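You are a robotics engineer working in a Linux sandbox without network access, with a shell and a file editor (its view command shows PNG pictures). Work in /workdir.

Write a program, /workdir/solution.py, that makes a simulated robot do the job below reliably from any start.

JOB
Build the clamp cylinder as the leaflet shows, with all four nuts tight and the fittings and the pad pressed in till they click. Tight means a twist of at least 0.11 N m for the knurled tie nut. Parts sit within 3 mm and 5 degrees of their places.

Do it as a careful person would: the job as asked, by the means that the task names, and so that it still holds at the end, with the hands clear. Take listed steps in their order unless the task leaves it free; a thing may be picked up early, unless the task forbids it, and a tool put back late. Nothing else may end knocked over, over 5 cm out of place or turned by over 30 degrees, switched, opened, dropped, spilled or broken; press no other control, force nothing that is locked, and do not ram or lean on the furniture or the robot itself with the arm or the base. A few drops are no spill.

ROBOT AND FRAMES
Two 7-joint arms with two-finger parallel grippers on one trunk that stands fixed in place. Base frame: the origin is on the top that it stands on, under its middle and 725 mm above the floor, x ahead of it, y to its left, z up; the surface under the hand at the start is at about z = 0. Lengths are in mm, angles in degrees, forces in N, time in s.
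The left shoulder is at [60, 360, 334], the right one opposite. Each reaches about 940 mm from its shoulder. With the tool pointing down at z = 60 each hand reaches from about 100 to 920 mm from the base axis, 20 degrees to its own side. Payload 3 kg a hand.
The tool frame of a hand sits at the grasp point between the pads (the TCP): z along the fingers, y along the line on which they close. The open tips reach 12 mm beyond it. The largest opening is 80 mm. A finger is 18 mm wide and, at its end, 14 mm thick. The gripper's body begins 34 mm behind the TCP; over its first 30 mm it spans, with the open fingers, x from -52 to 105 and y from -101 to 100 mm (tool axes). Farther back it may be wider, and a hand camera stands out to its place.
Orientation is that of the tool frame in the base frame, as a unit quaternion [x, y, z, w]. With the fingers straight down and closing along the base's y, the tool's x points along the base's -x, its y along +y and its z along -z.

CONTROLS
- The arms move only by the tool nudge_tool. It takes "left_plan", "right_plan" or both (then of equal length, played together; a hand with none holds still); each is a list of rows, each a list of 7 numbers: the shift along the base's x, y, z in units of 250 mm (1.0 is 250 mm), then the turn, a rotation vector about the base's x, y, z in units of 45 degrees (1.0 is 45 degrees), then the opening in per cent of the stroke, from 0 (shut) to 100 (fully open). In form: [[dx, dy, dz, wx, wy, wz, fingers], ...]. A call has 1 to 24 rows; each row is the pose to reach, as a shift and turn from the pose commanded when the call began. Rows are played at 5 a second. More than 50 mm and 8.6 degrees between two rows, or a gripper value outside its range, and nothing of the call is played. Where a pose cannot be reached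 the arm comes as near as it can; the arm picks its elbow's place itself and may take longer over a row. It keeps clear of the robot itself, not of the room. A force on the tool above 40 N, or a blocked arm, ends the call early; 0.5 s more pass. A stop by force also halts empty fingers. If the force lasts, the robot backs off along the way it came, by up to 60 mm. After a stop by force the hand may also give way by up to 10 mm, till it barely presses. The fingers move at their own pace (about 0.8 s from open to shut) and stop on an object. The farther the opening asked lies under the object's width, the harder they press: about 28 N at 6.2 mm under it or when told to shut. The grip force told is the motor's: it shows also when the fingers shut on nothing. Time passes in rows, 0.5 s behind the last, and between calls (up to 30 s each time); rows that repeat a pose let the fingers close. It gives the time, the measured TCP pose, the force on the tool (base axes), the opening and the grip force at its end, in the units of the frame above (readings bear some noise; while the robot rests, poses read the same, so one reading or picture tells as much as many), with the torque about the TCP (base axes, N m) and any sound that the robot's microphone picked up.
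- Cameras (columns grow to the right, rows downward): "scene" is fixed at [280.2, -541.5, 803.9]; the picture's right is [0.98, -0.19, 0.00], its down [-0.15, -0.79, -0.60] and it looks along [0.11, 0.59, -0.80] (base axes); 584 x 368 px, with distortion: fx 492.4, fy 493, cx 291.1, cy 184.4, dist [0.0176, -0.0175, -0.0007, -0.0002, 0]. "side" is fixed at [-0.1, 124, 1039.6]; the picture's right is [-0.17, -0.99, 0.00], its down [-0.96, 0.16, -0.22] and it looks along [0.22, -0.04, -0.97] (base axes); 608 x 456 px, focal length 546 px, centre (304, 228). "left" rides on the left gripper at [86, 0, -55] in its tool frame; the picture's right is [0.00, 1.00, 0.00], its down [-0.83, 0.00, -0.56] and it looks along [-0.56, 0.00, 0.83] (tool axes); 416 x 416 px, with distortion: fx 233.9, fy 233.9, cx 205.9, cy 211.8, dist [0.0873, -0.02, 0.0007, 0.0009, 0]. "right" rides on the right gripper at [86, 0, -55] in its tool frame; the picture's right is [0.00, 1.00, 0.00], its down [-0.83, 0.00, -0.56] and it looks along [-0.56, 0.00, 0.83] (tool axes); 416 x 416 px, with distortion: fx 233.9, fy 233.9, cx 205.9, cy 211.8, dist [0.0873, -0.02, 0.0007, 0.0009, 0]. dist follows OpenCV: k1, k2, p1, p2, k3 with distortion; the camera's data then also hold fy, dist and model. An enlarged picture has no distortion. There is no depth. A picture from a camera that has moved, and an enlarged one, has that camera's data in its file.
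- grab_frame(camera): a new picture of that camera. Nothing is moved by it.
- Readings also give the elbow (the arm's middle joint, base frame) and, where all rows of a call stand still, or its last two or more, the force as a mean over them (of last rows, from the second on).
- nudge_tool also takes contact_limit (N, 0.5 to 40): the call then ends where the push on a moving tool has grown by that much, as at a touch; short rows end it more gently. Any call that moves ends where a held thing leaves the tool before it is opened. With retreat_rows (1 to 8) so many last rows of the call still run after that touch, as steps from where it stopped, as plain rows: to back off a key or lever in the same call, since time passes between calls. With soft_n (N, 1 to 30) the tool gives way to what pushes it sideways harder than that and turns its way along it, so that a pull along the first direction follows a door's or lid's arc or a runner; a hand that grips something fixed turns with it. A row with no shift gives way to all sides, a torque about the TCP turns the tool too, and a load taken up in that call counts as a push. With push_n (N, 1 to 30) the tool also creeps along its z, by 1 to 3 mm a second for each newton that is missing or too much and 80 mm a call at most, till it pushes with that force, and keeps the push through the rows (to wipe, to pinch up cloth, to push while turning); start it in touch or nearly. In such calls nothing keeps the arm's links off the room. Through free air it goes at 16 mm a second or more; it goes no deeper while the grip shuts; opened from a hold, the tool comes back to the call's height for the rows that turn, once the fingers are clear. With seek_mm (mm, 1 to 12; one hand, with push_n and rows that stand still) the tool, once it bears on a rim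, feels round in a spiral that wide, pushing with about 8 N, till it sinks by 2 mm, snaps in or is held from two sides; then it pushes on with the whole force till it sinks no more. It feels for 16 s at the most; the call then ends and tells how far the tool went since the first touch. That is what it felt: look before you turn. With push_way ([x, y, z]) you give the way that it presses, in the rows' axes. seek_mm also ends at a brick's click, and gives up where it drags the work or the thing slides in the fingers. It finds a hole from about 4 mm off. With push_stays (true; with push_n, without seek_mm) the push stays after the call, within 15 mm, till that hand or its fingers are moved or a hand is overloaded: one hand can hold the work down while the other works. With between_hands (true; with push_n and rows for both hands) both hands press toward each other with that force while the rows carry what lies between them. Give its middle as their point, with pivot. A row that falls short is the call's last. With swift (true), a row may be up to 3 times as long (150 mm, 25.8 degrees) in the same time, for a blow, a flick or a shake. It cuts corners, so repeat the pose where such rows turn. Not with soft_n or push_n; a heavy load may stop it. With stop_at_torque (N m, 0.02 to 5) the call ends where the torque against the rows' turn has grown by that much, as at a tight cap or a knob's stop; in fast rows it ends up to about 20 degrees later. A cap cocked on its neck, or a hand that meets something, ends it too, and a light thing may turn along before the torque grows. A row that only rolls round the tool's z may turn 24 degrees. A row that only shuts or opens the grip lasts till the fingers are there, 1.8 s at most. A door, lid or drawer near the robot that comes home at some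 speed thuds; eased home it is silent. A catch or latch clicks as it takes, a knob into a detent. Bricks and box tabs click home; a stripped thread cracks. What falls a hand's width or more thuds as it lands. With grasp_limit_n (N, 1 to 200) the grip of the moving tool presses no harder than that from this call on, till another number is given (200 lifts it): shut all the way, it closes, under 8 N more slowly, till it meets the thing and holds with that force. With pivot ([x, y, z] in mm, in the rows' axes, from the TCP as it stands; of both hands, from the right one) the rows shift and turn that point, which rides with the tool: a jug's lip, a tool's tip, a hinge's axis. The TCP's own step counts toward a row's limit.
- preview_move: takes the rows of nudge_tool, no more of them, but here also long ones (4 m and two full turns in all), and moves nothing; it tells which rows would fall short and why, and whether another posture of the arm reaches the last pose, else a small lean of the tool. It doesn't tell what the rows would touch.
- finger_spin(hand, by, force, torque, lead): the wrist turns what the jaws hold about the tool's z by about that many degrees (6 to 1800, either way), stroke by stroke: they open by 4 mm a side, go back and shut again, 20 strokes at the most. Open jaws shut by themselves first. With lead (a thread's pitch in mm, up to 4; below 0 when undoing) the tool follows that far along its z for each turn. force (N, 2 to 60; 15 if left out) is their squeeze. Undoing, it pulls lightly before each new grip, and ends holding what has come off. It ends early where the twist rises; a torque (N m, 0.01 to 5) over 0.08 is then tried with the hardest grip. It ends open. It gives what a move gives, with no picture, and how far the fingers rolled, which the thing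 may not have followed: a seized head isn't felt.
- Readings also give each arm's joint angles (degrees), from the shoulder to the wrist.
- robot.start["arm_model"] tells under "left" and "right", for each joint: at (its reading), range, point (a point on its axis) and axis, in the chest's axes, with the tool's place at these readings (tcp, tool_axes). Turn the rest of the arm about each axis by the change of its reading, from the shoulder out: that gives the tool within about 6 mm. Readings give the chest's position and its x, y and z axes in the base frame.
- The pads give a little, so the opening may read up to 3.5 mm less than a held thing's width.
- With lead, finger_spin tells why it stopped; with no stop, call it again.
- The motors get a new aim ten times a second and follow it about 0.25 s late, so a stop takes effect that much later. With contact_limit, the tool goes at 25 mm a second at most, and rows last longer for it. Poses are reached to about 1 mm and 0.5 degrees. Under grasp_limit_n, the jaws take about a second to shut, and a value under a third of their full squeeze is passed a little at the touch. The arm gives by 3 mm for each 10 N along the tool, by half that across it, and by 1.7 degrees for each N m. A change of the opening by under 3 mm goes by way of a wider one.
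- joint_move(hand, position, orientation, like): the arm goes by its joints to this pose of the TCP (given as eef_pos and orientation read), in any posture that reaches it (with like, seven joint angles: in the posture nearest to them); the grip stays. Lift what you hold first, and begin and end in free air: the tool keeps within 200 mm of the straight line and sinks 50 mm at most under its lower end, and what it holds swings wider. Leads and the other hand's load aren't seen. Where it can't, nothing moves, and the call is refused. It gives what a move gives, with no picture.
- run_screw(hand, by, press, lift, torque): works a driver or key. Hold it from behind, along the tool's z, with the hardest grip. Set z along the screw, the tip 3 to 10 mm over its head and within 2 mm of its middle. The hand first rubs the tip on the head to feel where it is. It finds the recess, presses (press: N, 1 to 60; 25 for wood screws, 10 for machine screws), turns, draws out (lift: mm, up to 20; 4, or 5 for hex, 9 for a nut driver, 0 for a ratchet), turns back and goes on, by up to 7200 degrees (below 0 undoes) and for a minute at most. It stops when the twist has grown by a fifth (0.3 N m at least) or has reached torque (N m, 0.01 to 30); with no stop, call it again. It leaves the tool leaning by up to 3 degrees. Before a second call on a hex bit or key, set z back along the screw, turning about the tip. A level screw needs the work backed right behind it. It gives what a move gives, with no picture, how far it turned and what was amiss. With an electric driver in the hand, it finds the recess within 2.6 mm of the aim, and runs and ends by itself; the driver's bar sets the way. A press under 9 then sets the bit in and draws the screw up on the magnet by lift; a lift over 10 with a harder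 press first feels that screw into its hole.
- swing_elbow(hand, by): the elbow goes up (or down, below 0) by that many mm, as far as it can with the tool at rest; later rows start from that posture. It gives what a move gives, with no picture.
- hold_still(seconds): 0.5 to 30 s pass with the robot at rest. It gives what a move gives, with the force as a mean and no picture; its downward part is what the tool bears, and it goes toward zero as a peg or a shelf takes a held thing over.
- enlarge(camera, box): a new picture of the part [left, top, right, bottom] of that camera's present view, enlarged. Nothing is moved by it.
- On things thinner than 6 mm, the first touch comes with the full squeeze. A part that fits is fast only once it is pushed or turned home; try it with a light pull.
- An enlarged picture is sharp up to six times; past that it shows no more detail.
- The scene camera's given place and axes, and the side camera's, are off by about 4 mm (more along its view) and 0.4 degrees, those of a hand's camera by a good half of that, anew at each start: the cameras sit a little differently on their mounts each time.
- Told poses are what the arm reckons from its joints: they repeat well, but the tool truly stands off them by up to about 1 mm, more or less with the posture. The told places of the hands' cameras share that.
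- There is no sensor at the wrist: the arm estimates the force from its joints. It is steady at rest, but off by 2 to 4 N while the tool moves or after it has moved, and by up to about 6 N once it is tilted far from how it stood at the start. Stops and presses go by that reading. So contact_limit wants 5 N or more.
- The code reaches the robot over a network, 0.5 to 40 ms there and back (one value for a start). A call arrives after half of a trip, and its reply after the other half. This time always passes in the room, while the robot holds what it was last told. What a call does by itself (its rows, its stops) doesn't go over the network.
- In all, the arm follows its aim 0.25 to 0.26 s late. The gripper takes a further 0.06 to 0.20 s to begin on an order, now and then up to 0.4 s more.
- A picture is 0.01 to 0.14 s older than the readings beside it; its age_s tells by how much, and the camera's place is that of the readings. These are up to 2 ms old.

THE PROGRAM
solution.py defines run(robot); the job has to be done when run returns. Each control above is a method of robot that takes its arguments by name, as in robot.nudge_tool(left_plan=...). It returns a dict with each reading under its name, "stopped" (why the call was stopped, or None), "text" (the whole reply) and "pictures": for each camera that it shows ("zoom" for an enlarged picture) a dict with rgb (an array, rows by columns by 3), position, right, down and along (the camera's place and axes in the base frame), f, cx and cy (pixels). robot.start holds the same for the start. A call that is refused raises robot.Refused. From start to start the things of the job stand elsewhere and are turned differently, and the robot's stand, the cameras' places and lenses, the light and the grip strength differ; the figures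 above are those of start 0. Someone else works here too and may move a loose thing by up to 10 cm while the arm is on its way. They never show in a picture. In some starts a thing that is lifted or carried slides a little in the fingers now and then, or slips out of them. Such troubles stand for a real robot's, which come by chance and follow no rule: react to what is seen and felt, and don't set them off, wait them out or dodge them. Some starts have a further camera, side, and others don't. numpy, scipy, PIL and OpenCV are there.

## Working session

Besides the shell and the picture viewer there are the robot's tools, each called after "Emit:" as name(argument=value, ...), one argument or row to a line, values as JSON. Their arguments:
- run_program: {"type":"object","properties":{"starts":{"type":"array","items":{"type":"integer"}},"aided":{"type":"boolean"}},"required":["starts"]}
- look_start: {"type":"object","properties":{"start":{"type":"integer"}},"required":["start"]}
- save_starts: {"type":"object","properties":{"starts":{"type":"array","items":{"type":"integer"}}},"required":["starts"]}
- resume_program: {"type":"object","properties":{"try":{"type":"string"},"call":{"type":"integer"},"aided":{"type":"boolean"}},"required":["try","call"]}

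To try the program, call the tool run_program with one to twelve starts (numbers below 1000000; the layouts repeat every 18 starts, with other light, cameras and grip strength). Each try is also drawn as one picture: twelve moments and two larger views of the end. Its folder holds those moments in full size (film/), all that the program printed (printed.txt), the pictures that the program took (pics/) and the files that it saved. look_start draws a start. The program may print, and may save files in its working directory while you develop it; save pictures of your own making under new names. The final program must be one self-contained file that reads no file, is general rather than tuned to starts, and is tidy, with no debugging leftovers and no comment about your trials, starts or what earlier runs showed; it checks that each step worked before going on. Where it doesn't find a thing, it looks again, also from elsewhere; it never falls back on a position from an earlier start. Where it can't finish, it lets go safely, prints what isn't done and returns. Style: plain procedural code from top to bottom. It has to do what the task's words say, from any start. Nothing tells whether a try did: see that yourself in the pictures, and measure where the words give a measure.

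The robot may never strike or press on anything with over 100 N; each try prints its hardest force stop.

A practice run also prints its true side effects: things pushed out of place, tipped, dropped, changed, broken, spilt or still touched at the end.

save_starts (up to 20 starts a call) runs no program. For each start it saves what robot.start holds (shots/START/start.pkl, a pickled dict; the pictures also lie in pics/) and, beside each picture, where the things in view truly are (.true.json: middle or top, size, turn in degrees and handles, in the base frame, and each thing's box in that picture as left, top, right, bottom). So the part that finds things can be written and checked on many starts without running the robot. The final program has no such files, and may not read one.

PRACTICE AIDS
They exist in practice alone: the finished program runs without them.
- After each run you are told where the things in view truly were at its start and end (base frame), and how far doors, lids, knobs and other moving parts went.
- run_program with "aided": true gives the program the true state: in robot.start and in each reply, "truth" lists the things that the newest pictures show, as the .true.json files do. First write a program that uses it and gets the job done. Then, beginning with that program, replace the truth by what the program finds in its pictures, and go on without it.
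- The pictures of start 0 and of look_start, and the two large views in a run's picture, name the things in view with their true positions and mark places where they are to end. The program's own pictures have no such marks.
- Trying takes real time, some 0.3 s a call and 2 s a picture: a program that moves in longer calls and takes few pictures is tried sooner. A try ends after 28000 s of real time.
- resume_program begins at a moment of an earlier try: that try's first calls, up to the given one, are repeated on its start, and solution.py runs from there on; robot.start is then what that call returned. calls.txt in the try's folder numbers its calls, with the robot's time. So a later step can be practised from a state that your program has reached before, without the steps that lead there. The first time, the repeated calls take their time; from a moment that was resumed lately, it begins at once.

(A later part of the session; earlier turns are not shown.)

```bash
cd /workdir; cat dev/t24.py; cat dev/ed.py; cat mk.sh; cat dev/dbg.py; nproc
```

```text
import pickle,time
exec(open('/workdir/solution.py').read())
np.set_printoptions(precision=1,suppress=True,linewidth=200)
def load(p):
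    cell=pickle.load(open('/workdir/runs/'+p,'rb'));r={}
    for h in HANDS:
        T=arm_at(cell['arm'][h],PARKED[None])[0][0]
        r.update({h+'_eef_pos':T[:3,3],h+'_orientation':Rotation.from_matrix(T[:3,:3]).as_quat(),h+'_joint angles':PARKED,h+'_width':80})
    cell['reading']=r;return cell
def best(cell,kind,pose,others,margin=3):
    poses=np.array(alike(kind,pose))
    return min(cost.min() for hold,_ in grasps(kind,pose) for cost,_ in awkwardness(cell,HANDS,poses@hold,span(kind,hold)+FINGER_ROOM,others,margin).values())
if __name__=='__main__':
    cell=load('040_start140/cell_121.pkl');foot=things_of(cell,'foot')[0];ring=things_of(cell,'buffer ring')[0]
    for P in (foot['pose'],shift(360,261)@turn(z=3)):
      foot['pose']=P
      for hold,c in grasps('buffer ring',ring['pose']):
        T=np.array(alike('buffer ring',ring['pose']))@hold
        for h,(cost,post) in awkwardness(cell,HANDS,T,40,neighbours(cell,ring),2.5).items():
            for i in np.where(np.isfinite(cost))[0]: print(h,'tilt %.0f'%(180-lean(hold)),round(c),round(cost[i]),T[i][:3,1].round(2).tolist(),post[i],'lee',gaps(hand_shape(40),[T[i],shift(z=80)@T[i]],guarded_zones(cell)),'free',gaps(hand_shape(40),[T[i]],neighbours(cell,ring)))
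      print()
    cell=load('041_start138/cell_473.pkl');foot=things_of(cell,'foot')[0]
    for x,y,a in ((200,-100,10),(202,-105,13),(200,-100,5),(205,-100,10),(200,-95,10),(200,-80,85),(200,-100,110)):
        foot['pose']=shift(x,y)@turn(z=a);t=time.time()
        print(x,y,a,best(cell,'red fitting',foot['pose']@shift(*CLICKED[0]['at']),surroundings(cell,*things_of(cell,'red fitting'))),time.time()-t)
import re
def sub(path,old,new):
    p='/workdir/src/'+path;s=open(p).read()
    assert s.count(old)==1,(path,s.count(old),old[:60])
    open(p,'w').write(s.replace(old,new))
def func(path,name,new):
    p='/workdir/src/'+path;s=open(p).read()
    m=re.search(r'^def %s\(.*?(?=^\S|\Z)'%name,s,re.S|re.M) if False else re.search(r'^def %s\(.*\n(?:(?:[ ].*)?\n)*'%name,s,re.M)
    assert m,name
    open(p,'w').write(s[:m.start()]+(new.strip('\n')+'\n\n\n' if new.strip() else '')+s[m.end():])
#!/bin/bash
# mk.sh [extra files]: solution.py = src + extras
cd /workdir; cat src/*.py "$@" > solution.py; python3 -c "import ast;ast.parse(open('/workdir/solution.py').read())"; wc -l solution.py


# ======== development only
import pickle,time,traceback
np.set_printoptions(precision=1,suppress=True,linewidth=200)
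LOG=[];_T0=time.time();_C={}
def _p(*a): print('%6.1f'%_C['cell']['reading']['t'] if _C else '',*a)
def _pose(P): return '%s h%.0f l%.0f'%(P[:3,3],heading(P),lean(P))
_take=take_view
def take_view(cell,hand,box):
    v=_take(cell,hand,box); LOG.append(dict(v,rgb=v['rgb'].astype(np.uint8),side=hand,t=cell['reading']['t'],n=len(LOG),things=[dict(t) for t in cell['things']],built=[dict(b) for b in cell['built']],held=dict(cell['held'][hand] or {}),by=[f.name for f in traceback.extract_stack()[-6:-1]]));v['n']=len(LOG)-1;_C['calls']=_C.get('calls',0)+1;return v
_call=call
def call(cell,control,**k):
    _C['cell']=cell;_C['calls']=_C.get('calls',0)+1
    try: r=_call(cell,control,**k)
    except Setback as e: _p('   REFUSED',control,str(e)[:300]);raise
    h=k.get('hand') or ('left' if 'left_plan' in k else 'right')
    if control!='hold_still':
        _p('   #%d'%_C['calls'],h[0],control[:5],len(k.get(h+'_plan',[])),{a:b for a,b in k.items() if a in('contact_limit','push_n','seek_mm','stop_at_torque')} or '',r[h+'_eef_pos'],'F',r[h+'_contact_force'],'w',r[h+'_width'],r[h+'_grip_force'],np.array(r[h+'_joint angles']).astype(int),r.get('heard') or '',(r['stopped'] or '')[11:110])
    if 'crack' in str(r.get('heard')): _ev('CRACK')
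    if r.get('truth'): _C['truth']=r['truth']
    return r
def _wrap(name,after=None,before=None):
    f=globals()[name]
    def g(*a,**k):
        t=time.time()
        if before: _p(name,before(*a,**k))
        try: r=f(*a,**k)
        except (Setback,NotDone) as e:
            if not hasattr(e,'told'): e.told=1;_p('!! %s in %s: %s'%(type(e).__name__,name,e));_C.setdefault('events',[]).append('%.0f %s: %s'%(_C['cell']['reading']['t'],_C.get('kind'),e))
            raise
        if after: _p(' ',name,after(r,*a,**k),'(%.1fs)'%(time.time()-t))
        return r
    globals()[name]=g
def _mark(cell,tag):
    _C['kind']=tag
    pickle.dump({k:v for k,v in cell.items() if k not in('robot','reading')},open('cell_%d.pkl'%_C.get('calls',0),'wb'))
    return '========== %s call %d real %.0f'%(tag,_C.get('calls',0),time.time()-_T0)
_wrap('recognise',lambda r,c,v,kinds,px,lv:'v%d %s %s -> %s'%(v['n'],kinds,[int(x) for x in lv],r and (r['kind'],round(r['support'],2),_pose(r['pose']))))
_wrap('find_leaflet',lambda r,v:(round(r['support'],2),r['pose'] is not None and _pose(r['pose'])))
_wrap('forget',lambda r,c,t:t['kind'])
_wrap('calibrate_camera',lambda r,c,h:(step_between(CAMERA,c['mount'][h])))
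_wrap('plan_transfer',lambda r,c,t,g:r and (r['hand'],round(r['cost']),'tilt %.0f'%(180-lean(r['hold'])),_pose(t['pose'])))
_wrap('route',lambda r,c,h,g:r and len(r))
_wrap('is_workable',lambda r,c,p:(r,_pose(p)))
_cg=check_grip
def check_grip(c,h):
    b=c['held'][h]['pose'];r=_cg(c,h)
    if c['held'][h]['pose'] is not b: _ev('SLIDE %s'%step_between(b,c['held'][h]['pose']))
    return r
def _ev(x): _p('!!',x);_C.setdefault('events',[]).append('%.0f %s: %s'%(_C['cell']['reading']['t'],_C.get('kind'),x))
_wrap('check_grip')
_wrap('is_seated',lambda r,*a:r or _ev('NOT SEEN SEATED'))
_wrap('fit_in_views',lambda r,v,s,p,*a:(_pose(r),step_between(p,r)))
_wrap('line_up',lambda r,*a:_pose(r))
_wrap('lower',lambda r,c,h,s,z,sl:'want %.1f got %.1f off %s'%(z,height_over(c,h,s),((tool_pose(c,h)@c['held'][h]['pose'])-s)[:2,3]))
_wrap('centre_on_nut',lambda r,c,p:'gap %.2f axis %s'%(r,p['axis'][:3,3]))
_wrap('hard_stroke',lambda r,c,p:'%s idle %.3f sd %.3f n%d'%(r,np.mean(p['idle twists']),np.std(p['idle twists']),len(p['idle twists'])))
_wrap('add_part',None,lambda c,s:_mark(c,s['kind']))
_wrap('place_foot',None,lambda c:_mark(c,'foot'))
_wrap('go_to_nut',lambda r,*a:(r['hand'],r['half'],r['bias']),lambda c,n:_mark(c,'turning'))
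for _n in ('travel','pick_up','set_in','put_down','make_handy','run_down','tighten','find','give_back','fetch','do_step','close_in','take_hold','slide_foot','locate_foot'): _wrap(_n)
_wrap('look_over',None,lambda c,s:s)
_wrap('vantage_near',lambda r,c,h,t:(step_between(t,r)[:2],round(foot_in_sight(c,h,r),2)))
_wrap('make_handy',None,lambda c,t:_pose(t['pose']))
_wrap('put_down',None,lambda c,h,g:_pose(g))
_fit=fit_shape
def fit_shape(view,shape,pose,*a,**k):
    r=_fit(view,shape,pose,*a,**k);who=traceback.extract_stack()[-2].name
    if who not in('<genexpr>','<listcomp>'): _p('    fit',who,'v%s'%view.get('n'),'%.2f'%r[1],step_between(pose,r[0]))
    return r
_print=print
def print(*a,**k):
    if a and isinstance(a[0],str) and a[0][:4] in('A nu','The ','Not '): _C.setdefault('events',[]).insert(0,a[0])
    _print(*a,**k)
_run=run
def run(robot):
    try: _run(robot)
    except Exception: traceback.print_exc(file=__import__('sys').stdout);_C.setdefault('events',[]).append(traceback.format_exc()[-400:])
    finally:
        for v in LOG: v['rgb']=cv2.imencode('.png',v['rgb'])[1]
        pickle.dump(LOG,open('log.pkl','wb'))
    print(" "*1500)
    print('END t=%.0f real=%.0f built=%d'%(_C['cell']['reading']['t'],time.time()-_T0,len(_C['cell']['built'])),_C.get('events',[])[:8])
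2
```

```bash
cd /workdir; cat src/60_grasping.py src/62_searching.py src/65_taking.py
```

```text
# ---------------------------------------------------------------- choosing a grasp

GRIPS = {  # height of the fingertips over the part's bottom, its width there, the hardest squeeze
    "foot": (101, 65.1, 200), "gasket": (0.4, 49.0, 3), "barrel": (46, 45.8, 200), "piston": (81, 11.6, 200),
    "buffer ring": (2, 27.9, 10), "head": (7, 58.0, 200), "bush": (13.5, 24.8, 200), "nut": (2.5, 15.4, 200),
    "red fitting": (14, 14.9, 200), "blue fitting": (14, 14.9, 200), "pad": (5, 25.9, 200),
}
FINGER_ROOM = 12.0
ASKEW = 30.0  # a small part on its side that is gripped this far askew turns straight in the fingers


def grasp(kind, tilt, aside=0.0):
    """The tool's pose in a part's frame, tilted from the part's axis and set aside from it toward the wrist."""
    slant = np.radians(tilt)
    height = GRIPS[kind][0] + 4 + 3 * abs(np.cos(slant)) + 5 * abs(np.sin(slant))
    if abs(tilt) > 100:
        height = height_of(kind) - 15
    return shift(np.sign(tilt) * aside, 0, height) @ pointing_down(0, tilt) @ shift(z=-5)


def span(kind, hold):
    """How wide a part is between the fingers in a grasp."""
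    return abs(hold[2, 1]) * height_of(kind) + length(hold[:2, 1]) * GRIPS[kind][1]


def grasps(kind, pose):
    """Grasps that may suit a part as it rests, each with what speaks against it, the best first."""
    if kind == "nut" and lean(pose) > 135:
        return [(end_for_end(kind) @ hold, cost) for hold, cost in grasps(kind, pose @ end_for_end(kind))]
    (depth, thickness, _), height = GRIPS[kind], height_of(kind)
    if lean(pose) < 45 or lean(pose) > 135 and kind in RINGS:
        holds = [(grasp(kind, tilt), abs(tilt) / 5 + (tilt / 25) ** 2 + 2 * (tilt < 0))
                 for tilt in (0, 12, -12, 24, -21, -28, 33, 42, 48, 56)]
        holds += [(shift(z=rise) @ grasp(kind, tilt, aside), 18 + aside ** 2 / 2)
                  for tilt, rise in ((-30.5, 0), (51.5, 2.5)) for aside in (1.5, 4, 6, 8)
                  if depth + rise + aside * np.tan(np.radians(abs(tilt))) < height - 3]
        if kind == "gasket" and pose[2, 3] > 6:
            holds = [(shift(z=rise) @ hold, cost + extra) for hold, cost in holds for rise, extra in ((-3, 0), (0.6, 30))]
    elif lean(pose) < 135:
        aside = 12 if kind == "head" else max(0, 13 - thickness / 2)
        rises = {"piston": (-50, -35), "barrel": (-16, 0)}.get(kind, (0, 0.42 * (height - depth)))
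        holds = [(shift(z=rise) @ grasp(kind, tilt, aside * (abs(tilt) != 90)), abs(tilt) / 20 + extra)
                 for tilt in (-26, -41, -44, -51, -70, 70, -90, 90, 110, 131) for rise, extra in zip(rises, (0, 6))]
        if kind != "head" and height + FINGER_ROOM < OPEN:
            holds += [(shift(max(0, 14 - thickness / 2), aside, height / 2) @ turn(y=-90) @ turn(z=spin), 25 + abs(aside))
                      for aside in (0, 5, -5) for spin in (90, -90)]
    else:
        holds = [(grasp(kind, -131, 12 if kind == "head" else 5), 0), (grasp(kind, 180), 0)]
    sites = [(shift(), 0)]
    if 45 < lean(pose) < 135 and height < 35:
        sites += [(shift(z=height / 2) @ turn(x=askew) @ shift(z=-height / 2), 50) for askew in (ASKEW, -ASKEW)]
    if kind == "head":
        sites = [(shift(x, y) @ turn(z=90 * (y != 0) + flip), abs(x) / 4 + abs(y) / 1.5)
                 for x, y in ((0, 0), (16, 0), (-16, 0), (0, 23), (0, -23)) for flip in (0, 180)]
    if kind == "foot":
        sites = [(turn(z=spin), 0) for spin in (45, 135, 225, 315)]
    holds = [(site @ hold, cost + extra) for hold, cost in holds for site, extra in sites]
    return sorted(((hold, cost) for hold, cost in holds
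                   if gaps(hand_shape(span(kind, hold) + FINGER_ROOM), [hold], [(SHAPES[kind], shift())])[0] > 1),
                  key=lambda pair: pair[1])


def alike(kind, pose):
    """The poses that a part's symmetry makes equal to this one, as far as they keep its y axis level."""
    if not SHAPES[kind][0]["round"]:
        return [pose]
    level = np.degrees(np.arctan2(pose[2, 1], pose[2, 0]))
    spins = range(0, 360, 10) if abs(pose[2, 2]) > 0.7 else (level, level + 180)
    flips = [shift(), end_for_end(kind)] if kind in RINGS else [shift()]
    return [pose @ turn(z=spin) @ flip for spin in spins for flip in flips]


def awkwardness(cell, hands, tools, opening, others, margin, rise=80):
    """For each hand: what speaks against each tool pose, endless where it will not do, and the postures.

    The hand has to keep margin from other things, there and on its way up by rise.
    """
    tools, shape = np.array(tools), hand_shape(opening)
    raised = shift(z=rise) @ tools
    fit = (tools[:, 2, 2] < -0.4) & (lowest(shape, tools) > 1)
    tightness, result = np.zeros(len(tools)), {}
    for height in np.unique(rise * np.array([0, 0.05, 0.35, 0.67, 1])):
        if fit.any():
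            free = gaps(shape, shift(z=height) @ tools[fit], others)
            tightness[fit] += (35 if height else 10) * (1 / np.maximum(free, 1) - 1 / AMPLE)
            fit[fit] = free > margin
    for hand in hands:
        cost, postures = np.full(len(tools), np.inf), np.zeros((len(tools), 7))
        if fit.any():
            parked, both = arm_obstacles(cell, other_hand(hand), PARKED), np.vstack([tools[fit], raised[fit]])
            angles, spare = postures_for(cell["arm"][hand], both)
            room = np.minimum(room_for_arm(cell, hand, angles, others[1:] + parked), gaps(shape, both, parked))
            leeway, from_post = gaps(shape, both, guarded_zones(cell)), room_for_arm(cell, hand, angles, others[:1])
            strain = 50 / np.maximum(spare, 3) + 100 / np.maximum(room, 8) + np.maximum(abs(angles[:, 4]) - 50, 0) / 8
            strain += 3 * np.maximum(12 - leeway, 0) + 15 * np.maximum(2 - leeway, 0) + 0.4 * np.maximum(35 - from_post, 0)
            strain[(spare < 3) | (room < 8) | (leeway < -4) | (from_post < -25)] = np.inf
            cost[fit] = strain.reshape(2, -1).max(axis=0) + tightness[fit]
            postures[fit] = angles[:fit.sum()]
        for failed in (pose for whose, pose in cell["unreached"] if whose == hand):
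            apart = length(np.array([step_between(failed, tool) for tool in tools]) * [1, 1, 0, 1, 1, 1])
            cost += 40 * (apart < 28) + 30 * (apart < 2)
        result[hand] = cost, postures
    return result


def neighbours(cell, thing):
    """What the hand has to keep clear of at a thing. It may come nearer to what the thing lies on."""
    level = lowest(SHAPES[thing["kind"]], [thing["pose"]])[0] + 1
    return [([moved([solid], [0, 0, -2.0 * (pose[2, 3] + solid["middle"][2] + solid["half"][2] < level)])[0]
              for solid in shape], pose) for shape, pose in surroundings(cell, thing)]


def can_be_gripped(cell, kind, pose, others, margin):
    poses = np.array(alike(kind, pose))
    return any(cost.min() < 55 for hold, _ in grasps(kind, pose) for cost, _ in
               awkwardness(cell, HANDS, poses @ hold, span(kind, hold) + FINGER_ROOM, others, margin).values())


def plan_transfer(cell, thing, goals):
    """The best hand and grasp to take a thing to one of the goal poses, or None."""
    kind, others = thing["kind"], neighbours(cell, thing)
    starts, goals = np.array(alike(kind, thing["pose"])), np.array(goals)
    best = {"cost": np.inf}
    for hold, cost in grasps(kind, thing["pose"]):
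        if cost + 5 > best["cost"]:
            break
        opening = span(kind, hold) + FINGER_ROOM
        picks = awkwardness(cell, HANDS, starts @ hold, opening, others, 2.5)
        hands = [hand for hand in HANDS if cost + picks[hand][0].min() < best["cost"]]
        places = awkwardness(cell, hands, goals @ hold, opening, others, 1.0) if hands else {}
        for hand in hands:
            (pick, first), (place, second) = picks[hand], places[hand]
            when_shut = gaps(finger_shape(span(kind, hold))[:2], starts @ hold, others)
            pick = pick + np.where(when_shut > 1, 12 / np.maximum(when_shut, 1), np.inf)
            total = (pick + abs(first - joints(cell, hand)).max(axis=1) / 80)[:, None] + place
            total += cost + 3 * is_parked(cell, hand) + abs(first[:, None] - second).max(axis=2) / 80
            i, j = np.unravel_index(total.argmin(), total.shape)
            if total[i, j] < best["cost"]:
                best = {"cost": total[i, j], "hand": hand, "hold": hold, "start": starts[i], "goal": goals[j]}
    return best if "hand" in best else None


def best_goal(cell, hand, goals):
    """Of several poses for the part in a hand, the index of the one that is easiest to reach, or None."""
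    held = cell["held"][hand]
    tools = [pose @ inverse(held["pose"]) for pose in goals]
    opening = span(held["kind"], inverse(held["pose"])) + FINGER_ROOM
    cost, postures = awkwardness(cell, [hand], tools, opening, surroundings(cell), 0.3)[hand]
    cost += abs(postures - joints(cell, hand)).max(axis=1) / 80
    return cost.argmin() if np.isfinite(cost).any() else None


def free_places(cell, kind, slant, *left_out):
    """Poses for setting a part down at a slant where there is much room and both hands reach."""
    spots = np.array([(x, y, 10.0) for x in range(220, 461, 30) for y in range(-210, 211, 30)])
    room = np.min([distance_to(shape, pose, spots) for shape, pose in surroundings(cell, *left_out)], axis=0)
    for other, last in cell["last seen"].items():
        if is_missing(cell, other):
            room = np.minimum(room, length(spots[:, :2] - last[:2, 3]) - 80)
    merit, chosen = np.minimum(room, 110) - 0.15 * abs(spots[:, 1]), []
    for spot in spots[np.argsort(-merit)][:np.sum(merit > merit.max() - 45)]:
        if all(length(spot - other) > 80 for other in chosen):
            chosen.append(spot)
    poses = alike(kind, on_table(kind, slant)) if 45 < slant < 135 else [on_table(kind, slant)]
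    return [shift(*spot[:2]) @ turn(z=yaw) @ pose for spot in chosen[:5] for yaw in range(0, 360, 20) for pose in poses]


# ---------------------------------------------------------------- searching

LOOKOUTS = [("left", 470, 300, 390, 0, 34), ("right", 470, -200, 390, 0, 34), ("right", 560, -20, 380, 0, 12),
            ("right", 330, -30, 260, 0, 25), ("left", 370, 470, 330, 0, 25), ("right", 520, -330, 330, -30, 5),
            ("left", 330, 170, 260, -40, 10), ("right", 380, -150, 240, 60, 5)]


def look_over(cell, spot):
    """Takes the better placed hand to where its camera looks down on a spot, and returns that hand."""
    angles = np.array(list(itertools.product(range(0, 360, 15), (18, 0, -20))))
    tools = [shift(*spot[:2]) @ pointing_down(*pair) @ shift(*-apply(CAMERA, [0, 0, 280])) for pair in angles]
    choices = []
    for hand, (cost, postures) in awkwardness(cell, HANDS, tools, OPEN, surroundings(cell), 10, 0).items():
        cost += abs(postures - joints(cell, hand)).max(axis=1) / 20 + 10 * is_parked(cell, hand) - angles[:, 1]
        choices.append((cost.min() + 100 * bool(cell["held"][hand]), hand, cost.argmin()))
    cost, hand, index = min(choices)
    if np.isinf(cost):
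        raise Setback("no hand can look there")
    take_over(cell, hand)
    travel(cell, hand, tools[index])
    return hand


def go_to_lookout(cell, lookout):
    hand, x, y, z, yaw, tilt = lookout
    if length(tool_pose(cell, other_hand(hand))[:2, 3] - [x, y]) < 450 or cell["built"]:
        take_over(cell, hand)
    travel(cell, hand, shift(x, y, z) @ pointing_down(yaw, tilt))
    return hand


def search(cell, found, wanted=None):
    """Looks where the wanted kind was last seen, over the whole table and all round the foot, till found() holds."""
    stations = [(look_over, cell["last seen"][wanted][:3, 3])] if wanted in cell["last seen"] else []
    stations += [(go_to_lookout, lookout) for lookout in LOOKOUTS]
    stations += [(look_over, spot) for foot in things_of(cell, "foot")
                 for spot in apply(foot["pose"], [(0, 90, 0), (120, 0, 0), (0, -90, 0), (-120, 0, 0)])]
    for go, station in stations:
        if found():
            return True
        try:
            scan(cell, go(cell, station), wanted=wanted)
        except Setback:
            continue
    return found()


def find(cell, kind):
    """The best seen thing of a kind. If one of that kind is missing, it is searched for first."""
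    def found():
        return sum(thing["support"] > CLEARLY_SEEN for thing in things_of(cell, kind)) >= loose_count(cell, kind)

    if is_missing(cell, kind):
        search(cell, found, kind)
    if not things_of(cell, kind):
        raise NotDone(f"the {kind} is nowhere to be seen")
    return things_of(cell, kind)[0]


# ---------------------------------------------------------------- taking and putting down

SLANTS = (0, 6, 12, 90, 101)  # from these a part settles upright or on its side when it is let go


def look_at_part(cell, hand, kind, pose, margin=6):
    return look_at(cell, hand, apply(pose, corners(SHAPES[kind])), margin)


def open_fingers(cell, hand, opening):
    cell["held"][hand] = None
    set_fingers(cell, hand, opening, grasp_limit_n=200)


def busy_hand(cell):
    return next((hand for hand in HANDS if cell["held"][hand]), None)


def has_slipped(cell, hand):
    return width(cell, hand) < cell["held"][hand]["width"] - 6


def check_grip(cell, hand):
    """Looks how far the held part has sunk or tipped between the pads since the first look, and takes note of it.

    Tells whether its pose is still known well enough to set it in.
    """
    held, tool = cell["held"][hand], tool_pose(cell, hand)
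    if has_slipped(cell, hand):
        raise Setback("the part has slipped out of the fingers")
    shape, before = SHAPES[held["kind"]], held.get("seems", held["pose"])
    view = look_at_part(cell, hand, held["kind"], tool @ held["pose"], 9)
    view, fingers = dict(view, camera=cell["mount"][hand]), [(view["hand"][0][0], shift())]
    sinking, level = np.array([-tool[2, :3] * [1, 0, 1], np.zeros(3)]), tool[:2, :3]
    freedom = np.zeros((6, 6))
    freedom[:3, 0], freedom[:3, 1:3] = 2 * sinking[0], 0.6 * level.T
    freedom[:, 3] = step_between(before, turn(y=3) @ before)
    if "seems" not in held:
        held["seems"], held["support"] = fit_shape(view, shape, before, 2.5, freedom, fingers, level)
        return True
    seems, borne_out = fit_shape(view, shape, before, 0, freedom, fingers)
    if borne_out < 0.85 * held["support"]:
        fits = [fit_shape(view, shape, turn(y=tilt) @ before, 10, freedom, fingers, sinking) for tilt in range(-30, 31, 6)]
        seems, borne_out = max(fits + [(seems, borne_out + 0.08)], key=lambda fit: fit[1])
    slide, edges = seems @ inverse(before), outline(shape, before, eye_of(view), fingers)
    pixels, across = edge_pixels(view, edges)
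    change = abs(((project(view, apply(slide, edges[:, :3])) - pixels) * across).sum(axis=1))
    recognised = borne_out > 0.8 * WELL_SEEN
    if recognised and change.sum() > 0.45 * len(change) * pixels_per_mm(view, before[:3, 3]):
        held.update(pose=slide @ held["pose"], seems=seems)
    return recognised and lean(slide) < 10


def close_in(cell, thing, plan):
    """Brings open fingers round a part, looking at it on the way; returns the part's pose."""
    hand, hold, pose, kind = plan["hand"], plan["hold"], plan["start"], thing["kind"]
    take_over(cell, hand)
    cell["opening"][hand] = span(kind, hold) + FINGER_ROOM
    travel(cell, hand, shift(z=80) @ pose @ hold)
    scan(cell, hand, pose[:3, 3])
    if all(other is not thing for other in cell["things"]):
        raise Setback("the part is no longer where it was seen")
    if kind == "gasket":
        view = look_at(cell, hand, pose[:3, 3], 48)
        find_rest(cell, view, project(view, pose[:3, 3]))
    shape, others, views = SHAPES[kind], neighbours(cell, thing), []
    over = apply(pose, corners(shape))[:, 2].max() + 8 - lowest(finger_shape(0), [pose @ hold])[0]
    rise = 2 * (kind in ("gasket", "barrel") and abs(pose[2, 2]) > 0.7)  # a wide, thin rim fits only at its seeming height
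    for height, reach in ((over, 12), (0, 5)):
        view = look_at_part(cell, hand, kind, pose, reach)
        pose, borne_out = fit_shape(view, shape, pose, reach, (20, 20, rise, 0, 0, 5), view["hand"] + others)
        views.append(view)
        pose = thing["pose"] = fit_in_views(views, shape, pose, (3, 3, rise, 0, 0, 3), others)
        if height:
            check_heading(cell, hand, thing)
        if borne_out < (0.75 * WELL_SEEN if has_its_colour(view, kind, pose) else 0.65):
            cell["mistaken"].append((kind, plan["start"][:3, 3]))
            forget(cell, thing)
            scan(cell, hand, pose[:3, 3], kind)
            raise Setback("the part is no longer where it was seen")
        if not np.allclose(pose, thing["pose"]):
            raise Setback("the part lies the other way round")
        if shape[0]["round"] and abs(pose[2, 2]) > 0.7:
            pose[:3, :3] = plan["start"][:3, :3]
        if gaps(hand_shape(cell["opening"][hand]) + finger_shape(span(kind, hold))[:2], [pose @ hold], others)[0] < 0.5:
            raise Setback("something is in the hand's way")
        if height:
            come_down(cell, hand, shift(z=height) @ pose @ hold)
        else:
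            pose[2, 3] = plan["start"][2, 3]
            move_to(cell, hand, pose @ hold, 5, contact_limit=8)
        if not is_at(cell, hand, shift(z=height) @ pose @ hold, ARRIVED if height else 3):
            cell["unreached"].append((hand, pose @ hold))
            raise Setback("the fingers do not get to the part")
    return pose


def take_hold(cell, thing, plan):
    hand, kind = plan["hand"], thing["kind"]
    pose = close_in(cell, thing, plan)
    set_fingers(cell, hand, 0, 2, grasp_limit_n=GRIPS[kind][2])
    forget(cell, thing)
    least = height_of(kind) if abs(plan["hold"][2, 1]) > 0.7 else GRIPS[kind][1]
    if not least - 4 < width(cell, hand) < span(kind, plan["hold"]) + 1.2:
        cell["unreached"].append((hand, pose @ plan["hold"]))
        open_fingers(cell, hand, span(kind, plan["hold"]) + FINGER_ROOM)
        raise Setback("the fingers did not close on the part")
    gripped = inverse(tool_pose(cell, hand)) @ pose
    gripped[1, 3] -= apply(gripped, [0, 0, height_of(kind) / 2])[1]
    cell["held"][hand] = {"kind": kind, "pose": gripped, "width": width(cell, hand), "tries left": 2}
    cell["things"] = [other for other in cell["things"] if loose_count(cell, other["kind"])]


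def pick_up(cell, thing, plan):
    take_hold(cell, thing, plan)
    check_grip(cell, plan["hand"])
    if nudge(cell, plan["hand"], [0, 0, 30], 10)["stopped"]:
        raise Setback("the part did not come up with the hand")


def leave_on_table(cell, hand):
    """Lets the held part go and looks how it has come to rest."""
    held = cell["held"][hand]
    pose = cell["last seen"][held["kind"]] = tool_pose(cell, hand) @ held["pose"]
    open_fingers(cell, hand, held["width"] + FINGER_ROOM)
    nudge(cell, hand, [0, 0, 70], 12)
    scan(cell, hand, pose[:3, 3])


def put_down(cell, hand, goal):
    """Sets the held part on the table at a pose, if a look shows that place free."""
    held = cell["held"][hand]
    travel(cell, hand, shift(z=80) @ goal @ inverse(held["pose"]))
    scan(cell, hand, goal[:3, 3])
    check_grip(cell, hand)
    tool = shift(z=0.3 - lowest(SHAPES[held["kind"]], [goal])[0]) @ goal @ inverse(held["pose"])
    tool = shift(z=max(0, 2 - lowest(hand_shape(OPEN), [tool])[0])) @ tool
    if min(gaps(shape, [pose], surroundings(cell))[0]
           for shape, pose in ((hand_shape(held["width"]), tool), (SHAPES[held["kind"]], goal))) < 0:
        raise Setback("the place for setting the part down is not free")
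    come_down(cell, hand, shift(z=25) @ tool)
    move_to(cell, hand, shift(z=-0.3) @ tool, 2.5, contact_limit=6)
    leave_on_table(cell, hand)


def give_back(cell, hand):
    """Sets the held part down at a free place, as near to upright as its grasp allows."""
    for drop, slant in itertools.product((4, 16), sorted(SLANTS + (25, 40, 180))):
        places = shift(z=drop) @ free_places(cell, cell["held"][hand]["kind"], slant)
        index = best_goal(cell, hand, places)
        if index is not None:
            put_down(cell, hand, places[index])
            return
    raise Setback("there is no place to set the part down")


def can_be_stood_up(cell, thing, poses):
    """For each pose of a part on its side, whether a hand gets at it from its top end."""
    depth, thickness, _ = GRIPS[thing["kind"]]
    tools = [shift(*apply(pose, [0, 0, depth + 12])[:2], 18) @ pointing_down(np.degrees(np.arctan2(*pose[1::-1, 2])), 48)
             for pose in poses]
    costs = awkwardness(cell, HANDS, tools, thickness + FINGER_ROOM, surroundings(cell, thing), 12)
    return np.min([cost for cost, _ in costs.values()], axis=0) < 45


def make_handy(cell, thing):
    """Takes a part that cannot go straight to its seat to a free place, if possible a quarter turn nearer to upright.

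    If no hand gets at it, its nearest neighbour is taken out of the way.
    """
    now = lean(thing["pose"])
    loose = [(length((other["pose"] - thing["pose"])[:2, 3]), other) for other in cell["things"]
             if other["kind"] not in ("leaflet", *STANDS)]
    moves = [(thing, slant) for slant in SLANTS if now - 135 < slant < now - 45]
    moves += [(other, round(lean(other["pose"]))) for apart, other in sorted(loose, key=lambda pair: pair[0]) if apart < 100]
    for part, slant in moves:
        places = free_places(cell, part["kind"], slant, part)
        handy = list(itertools.compress(places, can_be_stood_up(cell, part, places))) if 45 < slant < 135 else []
        plan = handy and plan_transfer(cell, part, handy) or plan_transfer(cell, part, places)
        if plan:
            pick_up(cell, part, plan)
            put_down(cell, plan["hand"], plan["goal"])
            return
    forget(cell, thing)
    raise Setback("no hand can take the part where it lies")
```

```bash
cd /workdir; cat src/20_robot.py src/50_moving.py; sed -n 1,140p src/10_shapes.py
```

```text
# ---------------------------------------------------------------- the robot

HANDS = ("left", "right")
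OPEN = 80.0
STRAIGHT_ELBOW = 32.0
CAMERA = shift(85.9, 0, -54.35) @ turn(y=-34.17) @ turn(z=90)


def ask(cell, control, **arguments):
    try:
        return getattr(cell["robot"], control)(**arguments)
    except cell["robot"].Refused as refusal:
        raise Setback(f"the robot refused {control}: {refusal}") from refusal


def call(cell, control, **arguments):
    """Runs a control that moves the robot and keeps its readings."""
    reading = cell["reading"] = ask(cell, control, **arguments)
    cell["heard"] += " " + str(reading.get("heard") or "")
    return reading


def tool_pose(cell, hand):
    pose = shift(*cell["reading"][hand + "_eef_pos"])
    pose[:3, :3] = Rotation.from_quat(cell["reading"][hand + "_orientation"]).as_matrix()
    return pose


def width(cell, hand):
    return cell["reading"][hand + "_width"]


def joints(cell, hand):
    return np.array(cell["reading"][hand + "_joint angles"])


def row(step, opening):
    step = np.r_[step, 0, 0, 0][:6]
    return [float(v) for v in (*step[:3] / 250, *step[3:] / 45, np.clip(100 * opening / OPEN, 0, 100))]


def play(cell, hand, steps, **options):
    """One call through steps that all count from the present pose; the grip stays."""
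    rows = [row(step, cell["opening"][hand]) for step in steps]
    return call(cell, "nudge_tool", **{hand + "_plan": rows}, **options)


def nudge(cell, hand, step, pace=20.0, rest=0, **options):
    """A straight move by step, at most pace mm a row, with rest still rows after it."""
    step = np.r_[step, 0, 0, 0][:6]
    count = int(np.clip(np.ceil(max(length(step[:3]) / pace, length(step[3:]) / 7)), 1, 24 - rest))
    return play(cell, hand, [step * min(i + 1, count) / count for i in range(count + rest)], **options)


def set_fingers(cell, hand, opening, rows=1, **options):
    cell["opening"][hand] = opening
    return play(cell, hand, [np.zeros(3)] * rows, **options)


# ---------------------------------------------------------------- keeping clear

AMPLE = 30.0


def hand_shape(opening):
    return finger_shape(opening) + HAND_BODY


def other_hand(hand):
    return HANDS[hand == "left"]


def gaps(shape, poses, others):
    """For each pose of a shape, how far it keeps from other shapes, up to AMPLE."""
    poses = np.asarray(poses)
    points = rim_points(shape, 9) @ poses[:, :3, :3].transpose(0, 2, 1) + poses[:, None, :3, 3]
    low, high = points.min(axis=1) - AMPLE, points.max(axis=1) + AMPLE
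    nearest = np.full(len(poses), AMPLE)
    for other, at in others:
        box = apply(at, corners(other))
        near = ((low < box.max(axis=0)) & (high > box.min(axis=0))).all(axis=1) & (nearest > -3)
        if near.any():
            nearest[near] = np.minimum(nearest[near], distance_to(other, at, points[near]).min(axis=1))
            theirs = apply(at, rim_points(other, max(6, np.ptp(box, axis=0).max() / 25)))
            local = (theirs - poses[near, None, :3, 3]) @ poses[near, :3, :3]
            nearest[near] = np.minimum(nearest[near], distance_to(shape, shift(), local).min(axis=1))
    return nearest


def lowest(shape, poses):
    """For each pose of a shape, its height over the table."""
    poses = np.asarray(poses)
    return (poses[:, 2, :3] @ rim_points(shape, 3).T).min(axis=1) + poses[:, 2, 3]


def arm_balls(arm, postures):
    """Middles and radii of balls that cover an arm; the first three are at its shoulder."""
    _, points, axes = arm_at(arm, np.asarray(postures))
    shoulder, elbow, wrist = points[:, 1], points[:, 3], points[:, 5]
    inward = -np.sign(arm["point"][0, 1]) * axes[:, 5]
    middles = [shoulder - 70 * axes[:, 1], shoulder + 70 * axes[:, 1], (shoulder + elbow) / 2, elbow,
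               (elbow + wrist) / 2 + 35 * inward, wrist, wrist + 78 * inward]
    return np.stack(middles, axis=1), np.array([62, 62, 75, 100, 80, 60, 56])


def arm_obstacles(cell, hand, posture):
    """An arm and its hand as shapes that the other must keep clear of."""
    arm = cell["arm"][hand]
    middles, radii = arm_balls(arm, [posture])
    links = [([cylinder(radius, -radius, radius, "paper")], shift(*middle)) for middle, radius in zip(middles[0], radii)]
    return links + [(hand_shape(OPEN), arm_at(arm, posture[None])[0][0])]


def guarded_zones(cell):
    """The room round its post and its arms' bases that the robot does not let a hand into."""
    return [(POST_GUARD, shift())] + [(BASE_GUARD, shift(*arm["point"][0, :2])) for arm in cell["arm"].values()]


def room_for_arm(cell, hand, postures, others):
    middles, radii = arm_balls(cell["arm"][hand], postures)
    return np.min([(distance_to(shape, at, middles) - radii)[:, 3:].min(axis=1) for shape, at in others], axis=0)


# ---------------------------------------------------------------- travelling

CRUISING_HEIGHTS = (70, 120, 160, 200, 250, 310, 370, 430)
ARRIVED = 7.0
PARKED = np.array([35.0, -34, -66, 136, -34, 64, 5])


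def at_height(pose, height):
    return shift(z=max(0.0, height - pose[2, 3])) @ pose


def straight(start, end, pace):
    """Poses from start, left out, to end."""
    step = step_between(start, end)
    count = int(np.ceil(max(length(step[:3]) / pace, length(step[3:]) / 7.5) - 0.02))
    return [displaced(start, step * (i + 1) / count) for i in range(count)]


def beeline(arm, start, end):
    """Poses on a straight way from start to end, or None if the arm cannot follow it."""
    poses = straight(start, end, 42)
    postures, spare = postures_for(arm, [start] + poses)
    smooth = abs(np.diff(postures, axis=0)).max(initial=0) < 25
    return poses if smooth and spare.min() >= min(spare[0], 1) else None


def sweep(arm, start, end):
    """Poses from start to end along which all joints turn evenly, or None if either is out of reach."""
    (first, last), spare = postures_for(arm, [start, end])
    for count in range(1, 90) if spare[0] > -20 and spare[1] > 0 else ():
        share = np.linspace(0, 1, count + 1)
        poses = arm_at(arm, first + share[:, None] * (last - first))[0]
        poses[:, 2, 3] = start[2, 3] + share * (end[2, 3] - start[2, 3])
        steps = np.array([step_between(*pair) for pair in zip(poses, poses[1:])])
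        if length(steps[:, :3]).max() < 42 and length(steps[:, 3:]).max() < 8:
            return [*poses[1:-1], end]
    return None


def ways(arm, start, goal, heights):
    """Ways that the arm can take: up, across and down, the low and direct ones first."""
    midway = shift(370, 100 * np.sign(arm["point"][0, 1])) @ pointing_down()
    for detour, height, across in itertools.product((0, 1, 2), heights, (beeline, sweep)):
        stops = [at_height(pose, height if detour < 2 else 0) for pose in (start, goal)]
        stops[1:1] = [at_height(midway, height)] * (detour > 0)
        legs = [across(arm, *pair) for pair in zip(stops, stops[1:])]
        if all(leg is not None for leg in legs):
            yield straight(start, stops[0], 25) + sum(legs, []) + straight(stops[-1], goal, 30)


def route(cell, hand, goal):
    """The first way to a goal that leaves the hand and its load enough room, else the roomiest free one, else None."""
    start, held = tool_pose(cell, hand), cell["held"][hand]
    others = surroundings(cell) + arm_obstacles(cell, other_hand(hand), joints(cell, other_hand(hand)))
    shape = hand_shape(max(cell["opening"][hand], width(cell, hand)))

    def room(poses):
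        free = np.minimum(gaps(shape, poses, others + guarded_zones(cell)), lowest(shape, poses))
        if held:
            free = np.minimum(free, gaps(SHAPES[held["kind"]], np.asarray(poses) @ held["pose"], others))
        postures, spare = postures_for(cell["arm"][hand], poses)
        return np.minimum(free, np.where(spare > -20, room_for_arm(cell, hand, postures, others[1:]), -1))

    def wanted(poses):
        """Less room will do near the ends of the way."""
        steps = np.array([[step_between(end, pose) for end in (start, goal)] for pose in poses])
        return np.minimum((at_ends - 1 + 0.15 * length(steps[..., [0, 1, 3, 4, 5]])).min(axis=1), 20)

    at_ends = np.minimum(room([start, goal]), 6)
    unseen = max([0] + [corners(shape_of(cell, kind))[:, 2].max() for kind in SHAPES if is_missing(cell, kind)])
    heights = [height for height in CRUISING_HEIGHTS if height > unseen + 30 + (height_of(held["kind"]) if held else 0)]
    best, least_lack = None, 15
    for poses in ways(cell["arm"][hand], start, goal, heights):
        samples = poses + [displaced(a, step_between(a, b) / 2) for a, b in zip([start] + poses, poses)]
        free = room(samples)
        lack = (wanted(samples) - free).max()
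        if lack < least_lack - 1 and free.min() > min(at_ends.min() - 1, 3):
            best, least_lack = poses, lack
        if least_lack < 1:
            break
    return best


def follow(cell, hand, poses):
    """Plays poses as rows; False if the robot was stopped."""
    while poses:
        start = tool_pose(cell, hand)
        poses = straight(start, poses[0], 44)[:-1] + poses
        if play(cell, hand, [step_between(start, pose) for pose in poses[:24]])["stopped"]:
            return False
        poses = poses[24:]
    return True


def is_at(cell, hand, pose, within=3.0):
    step = step_between(tool_pose(cell, hand), pose)
    return length(step[:3]) < within and length(step[3:]) < within / 2


def straighten_arm(cell, hand, goal, posture=None):
    """Brings the arm to a pose nearby in a posture, by default that with the elbow upright, if it is in another."""
    posture = postures_for(cell["arm"][hand], [goal])[0][0] if posture is None else posture
    if not is_at(cell, hand, goal, ARRIVED) or abs(joints(cell, hand) - posture).max() > 25:
        try:
            call(cell, "joint_move", hand=hand, position=goal[:3, 3].tolist(), like=posture.tolist(),
                 orientation=Rotation.from_matrix(goal[:3, :3]).as_quat().tolist())
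        except Setback:
            elbows = arm_at(cell["arm"][hand], np.array([joints(cell, hand), posture]))[1][:, 3, 2]
            if elbows[1] > elbows[0] + 5:
                call(cell, "swing_elbow", hand=hand, by=float(elbows[1] - elbows[0]))


def travel(cell, hand, goal, posture=None):
    """Takes a hand to a pose in free air."""
    if is_at(cell, hand, goal, ARRIVED):
        return
    if is_parked(cell, hand):
        straighten_arm(cell, hand, tool_pose(cell, hand))
    poses = route(cell, hand, goal)
    if poses and not follow(cell, hand, poses):
        raise Setback("the hand was stopped on its way")
    if poses and is_at(cell, hand, goal, 80):
        straighten_arm(cell, hand, goal, posture)
    if not is_at(cell, hand, goal, ARRIVED):
        cell["unreached"].append((hand, goal))
        raise Setback("the hand has no way to its goal")


def move_to(cell, hand, goal, pace=20.0, **options):
    """A short straight move."""
    return nudge(cell, hand, step_between(tool_pose(cell, hand), goal), pace, **options)


def come_down(cell, hand, goal):
    """Moves over a goal nearby, then straight down to it."""
    start = tool_pose(cell, hand)
    above = at_height(goal, start[2, 3])
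    if not follow(cell, hand, straight(start, above, 20) + straight(above, goal, 15)):
        raise Setback("the hand was stopped on its way down")


def parking_pose(cell, hand):
    return arm_at(cell["arm"][hand], PARKED[None])[0][0]


def is_parked(cell, hand):
    return is_at(cell, hand, parking_pose(cell, hand), ARRIVED)


def take_over(cell, hand):
    """Gets the other arm out of this hand's way, with the narrow side of its shoulder toward the table."""
    travel(cell, other_hand(hand), parking_pose(cell, other_hand(hand)), PARKED)


"""Builds the clamp cylinder as its leaflet shows.

Lengths are in mm, angles in degrees, forces in N. A pose is a 4 x 4 matrix in the base frame.
Parts are found by fitting their outlines to pictures of the hand cameras.
"""
import contextlib
import itertools

import cv2
import numpy as np
from scipy.spatial.distance import cdist
from scipy.spatial.transform import Rotation


class Setback(Exception):
    """Something went amiss, and the step can be begun again."""


class NotDone(Exception):
    """A step that cannot be finished."""


# ---------------------------------------------------------------- poses

def shift(x=0.0, y=0.0, z=0.0):
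    pose = np.eye(4)
    pose[:3, 3] = x, y, z
    return pose


def turn(x=0.0, y=0.0, z=0.0):
    pose = np.eye(4)
    pose[:3, :3] = cv2.Rodrigues(np.radians([x, y, z]))[0]
    return pose


def inverse(pose):
    return np.linalg.inv(pose)


def apply(pose, points):
    return np.asarray(points) @ pose[:3, :3].T + pose[:3, 3]


def displaced(pose, step):
    """The pose shifted by step[:3] and turned about its own origin by step[3:]."""
    result = turn(*step[3:]) @ pose
    result[:3, 3] = pose[:3, 3] + step[:3]
    return result


def step_between(start, end):
    spin = Rotation.from_matrix(end[:3, :3] @ start[:3, :3].T).as_rotvec(degrees=True)
    return np.r_[end[:3, 3] - start[:3, 3], spin]


def length(vector):
    return np.linalg.norm(vector, axis=-1)


def wrapped(angle):
    return (angle + 180) % 360 - 180


def heading(pose):
    """Turn about the vertical, of a part or of the tool, taken from its y axis."""
    return np.degrees(np.arctan2(-pose[0, 1], pose[1, 1]))


def lean(pose):
    return np.degrees(np.arccos(np.clip(pose[2, 2], -1, 1)))


def pointing_down(yaw=0.0, tilt=0.0):
    """Tool orientation; a tilt above 0 raises the camera's side of the hand."""
    return turn(z=yaw) @ turn(y=180 + tilt)


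# ---------------------------------------------------------------- shapes

def cylinder(radius, low, high, colour, bore=0.0, bevel=0.6, at=(0, 0)):
    return {"round": True, "middle": np.array([*at, (low + high) / 2]), "colour": colour,
            "half": np.array([radius, radius, (high - low) / 2]), "bore": bore, "bevel": bevel,
            "holes": [(0, 0, bore)] if bore else []}


def block(xs, ys, zs, colour, bevel=0.0, holes=()):
    spans = np.array([xs, ys, zs], float)
    middle = spans.mean(axis=1)
    return {"round": False, "middle": middle, "colour": colour, "bevel": bevel,
            "half": abs(spans[:, 1] - spans[:, 0]) / 2,
            "holes": [(x - middle[0], y - middle[1], r) for x, y, r in holes]}


def fitting(colour):
    return [cylinder(7.45, 22, 31, colour, bore=2.9), cylinder(7.4, 10, 22, "metal", bevel=0.1),
            cylinder(3.9, 0, 10, "yellow")]


TIE_RODS = [(21, 21), (-21, -21), (21, -21), (-21, 21)]
PORT = 50.0
PAD_SOCKET = 6.3
SHAPES = {
    "foot": [block((-70, 70), (-45, 45), (0, 12), "blue", 1.0),
             block((-62, -29), (-12, 12), (12, 30), "metal", 0.6, [(-PORT, 0, 4.5)]),
             block((-29, 29), (-29, 29), (12, 30), "metal", 1.2),
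             cylinder(19.3, 30, 40, "metal", bevel=1.2)]
            + [cylinder(2.85, 30, 119, "metal", bevel=1.0, at=rod) for rod in TIE_RODS],
    "gasket": [cylinder(24.5, 0, 4, "red", bore=20.5)],
    "barrel": [cylinder(22.9, 0, 60, "metal", bore=20.1)],
    "piston": [cylinder(19.4, 0, 15, "yellow", bevel=1.0), cylinder(5.8, 15, 100, "metal", bevel=1.2)],
    "buffer ring": [cylinder(13.95, 0, 10, "yellow", bore=6.35)],
    "head": [block((-29, 29), (-29, 29), (4, 19.8), "metal", 0.6,
                   [(0, 0, 9.65)] + [(*rod, 3.75) for rod in TIE_RODS]),
             block((29, 62), (-12, 12), (4, 19.8), "metal", 0.6, [(PORT, 0, 4.5)]),
             cylinder(19.3, 0, 4, "metal", bore=9.65)],
    "bush": [cylinder(12.4, 12, 22, "yellow", bore=6.4), cylinder(8.9, 0, 12, "yellow", bore=6.4)],
    "nut": [cylinder(7.7, 0, 14, "black", bore=3.2, bevel=0.9)],
    "red fitting": fitting("red"),
    "blue fitting": fitting("cyan"),
    "pad": [cylinder(12.95, 0, 18, "black", bevel=1.4)],
    "fitting block": [block((-70, 70), (-22, 22), (0, 20), "wood", 0.6)],
    "gasket rest": [block((-30, 30), (-30, 30), (0, 2), "metal", 0.3)]
                   + [block((side * 20, side * 26), (-12, 12), (2, 12), "metal", 0.8) for side in (-1, 1)],
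    "leaflet": [block((0, 322), (-212, 212), (-160, 0), "paper")],
}
RINGS = ("gasket", "barrel", "buffer ring")  # these fit either way up
HAND_BODY = [block((-22, 22), (-101, 101), (-105, -34), "metal"), block((-52, -22), (-16, 16), (-80, -40), "metal"),
             block((-28, 28), (-90, 90), (-160, -105), "metal"), cylinder(47, -275, -105, "metal"),
             block((73, 108), (-22, 22), (-83, -50), "black"), block((22, 90), (-12, 12), (-102, -70), "black")]
POST = [cylinder(51, 0, 48, "black"), cylinder(44, 48, 90, "black"), block((-115, 79), (-26, 26), (0, 112), "black"),
        cylinder(20, 112, 800, "black")]
ARM_BASE = [block((-155, 38), (-97, 97), (0, 20), "paper"), cylinder(86, 0, 60, "paper", at=(-8, 0)),
            cylinder(76, 60, 110, "paper", at=(-5, 0)), cylinder(63, 110, 400, "paper")]
BASE_GUARD = [cylinder(101, 0, 136, "paper"), cylinder(87, 136, 400, "paper")]
POST_GUARD = [cylinder(50, 0, 800, "black")]
FARTHEST = 735.0
WALL = [block((FARTHEST, FARTHEST + 200), (-900, 900), (0, 1000), "paper")]
```

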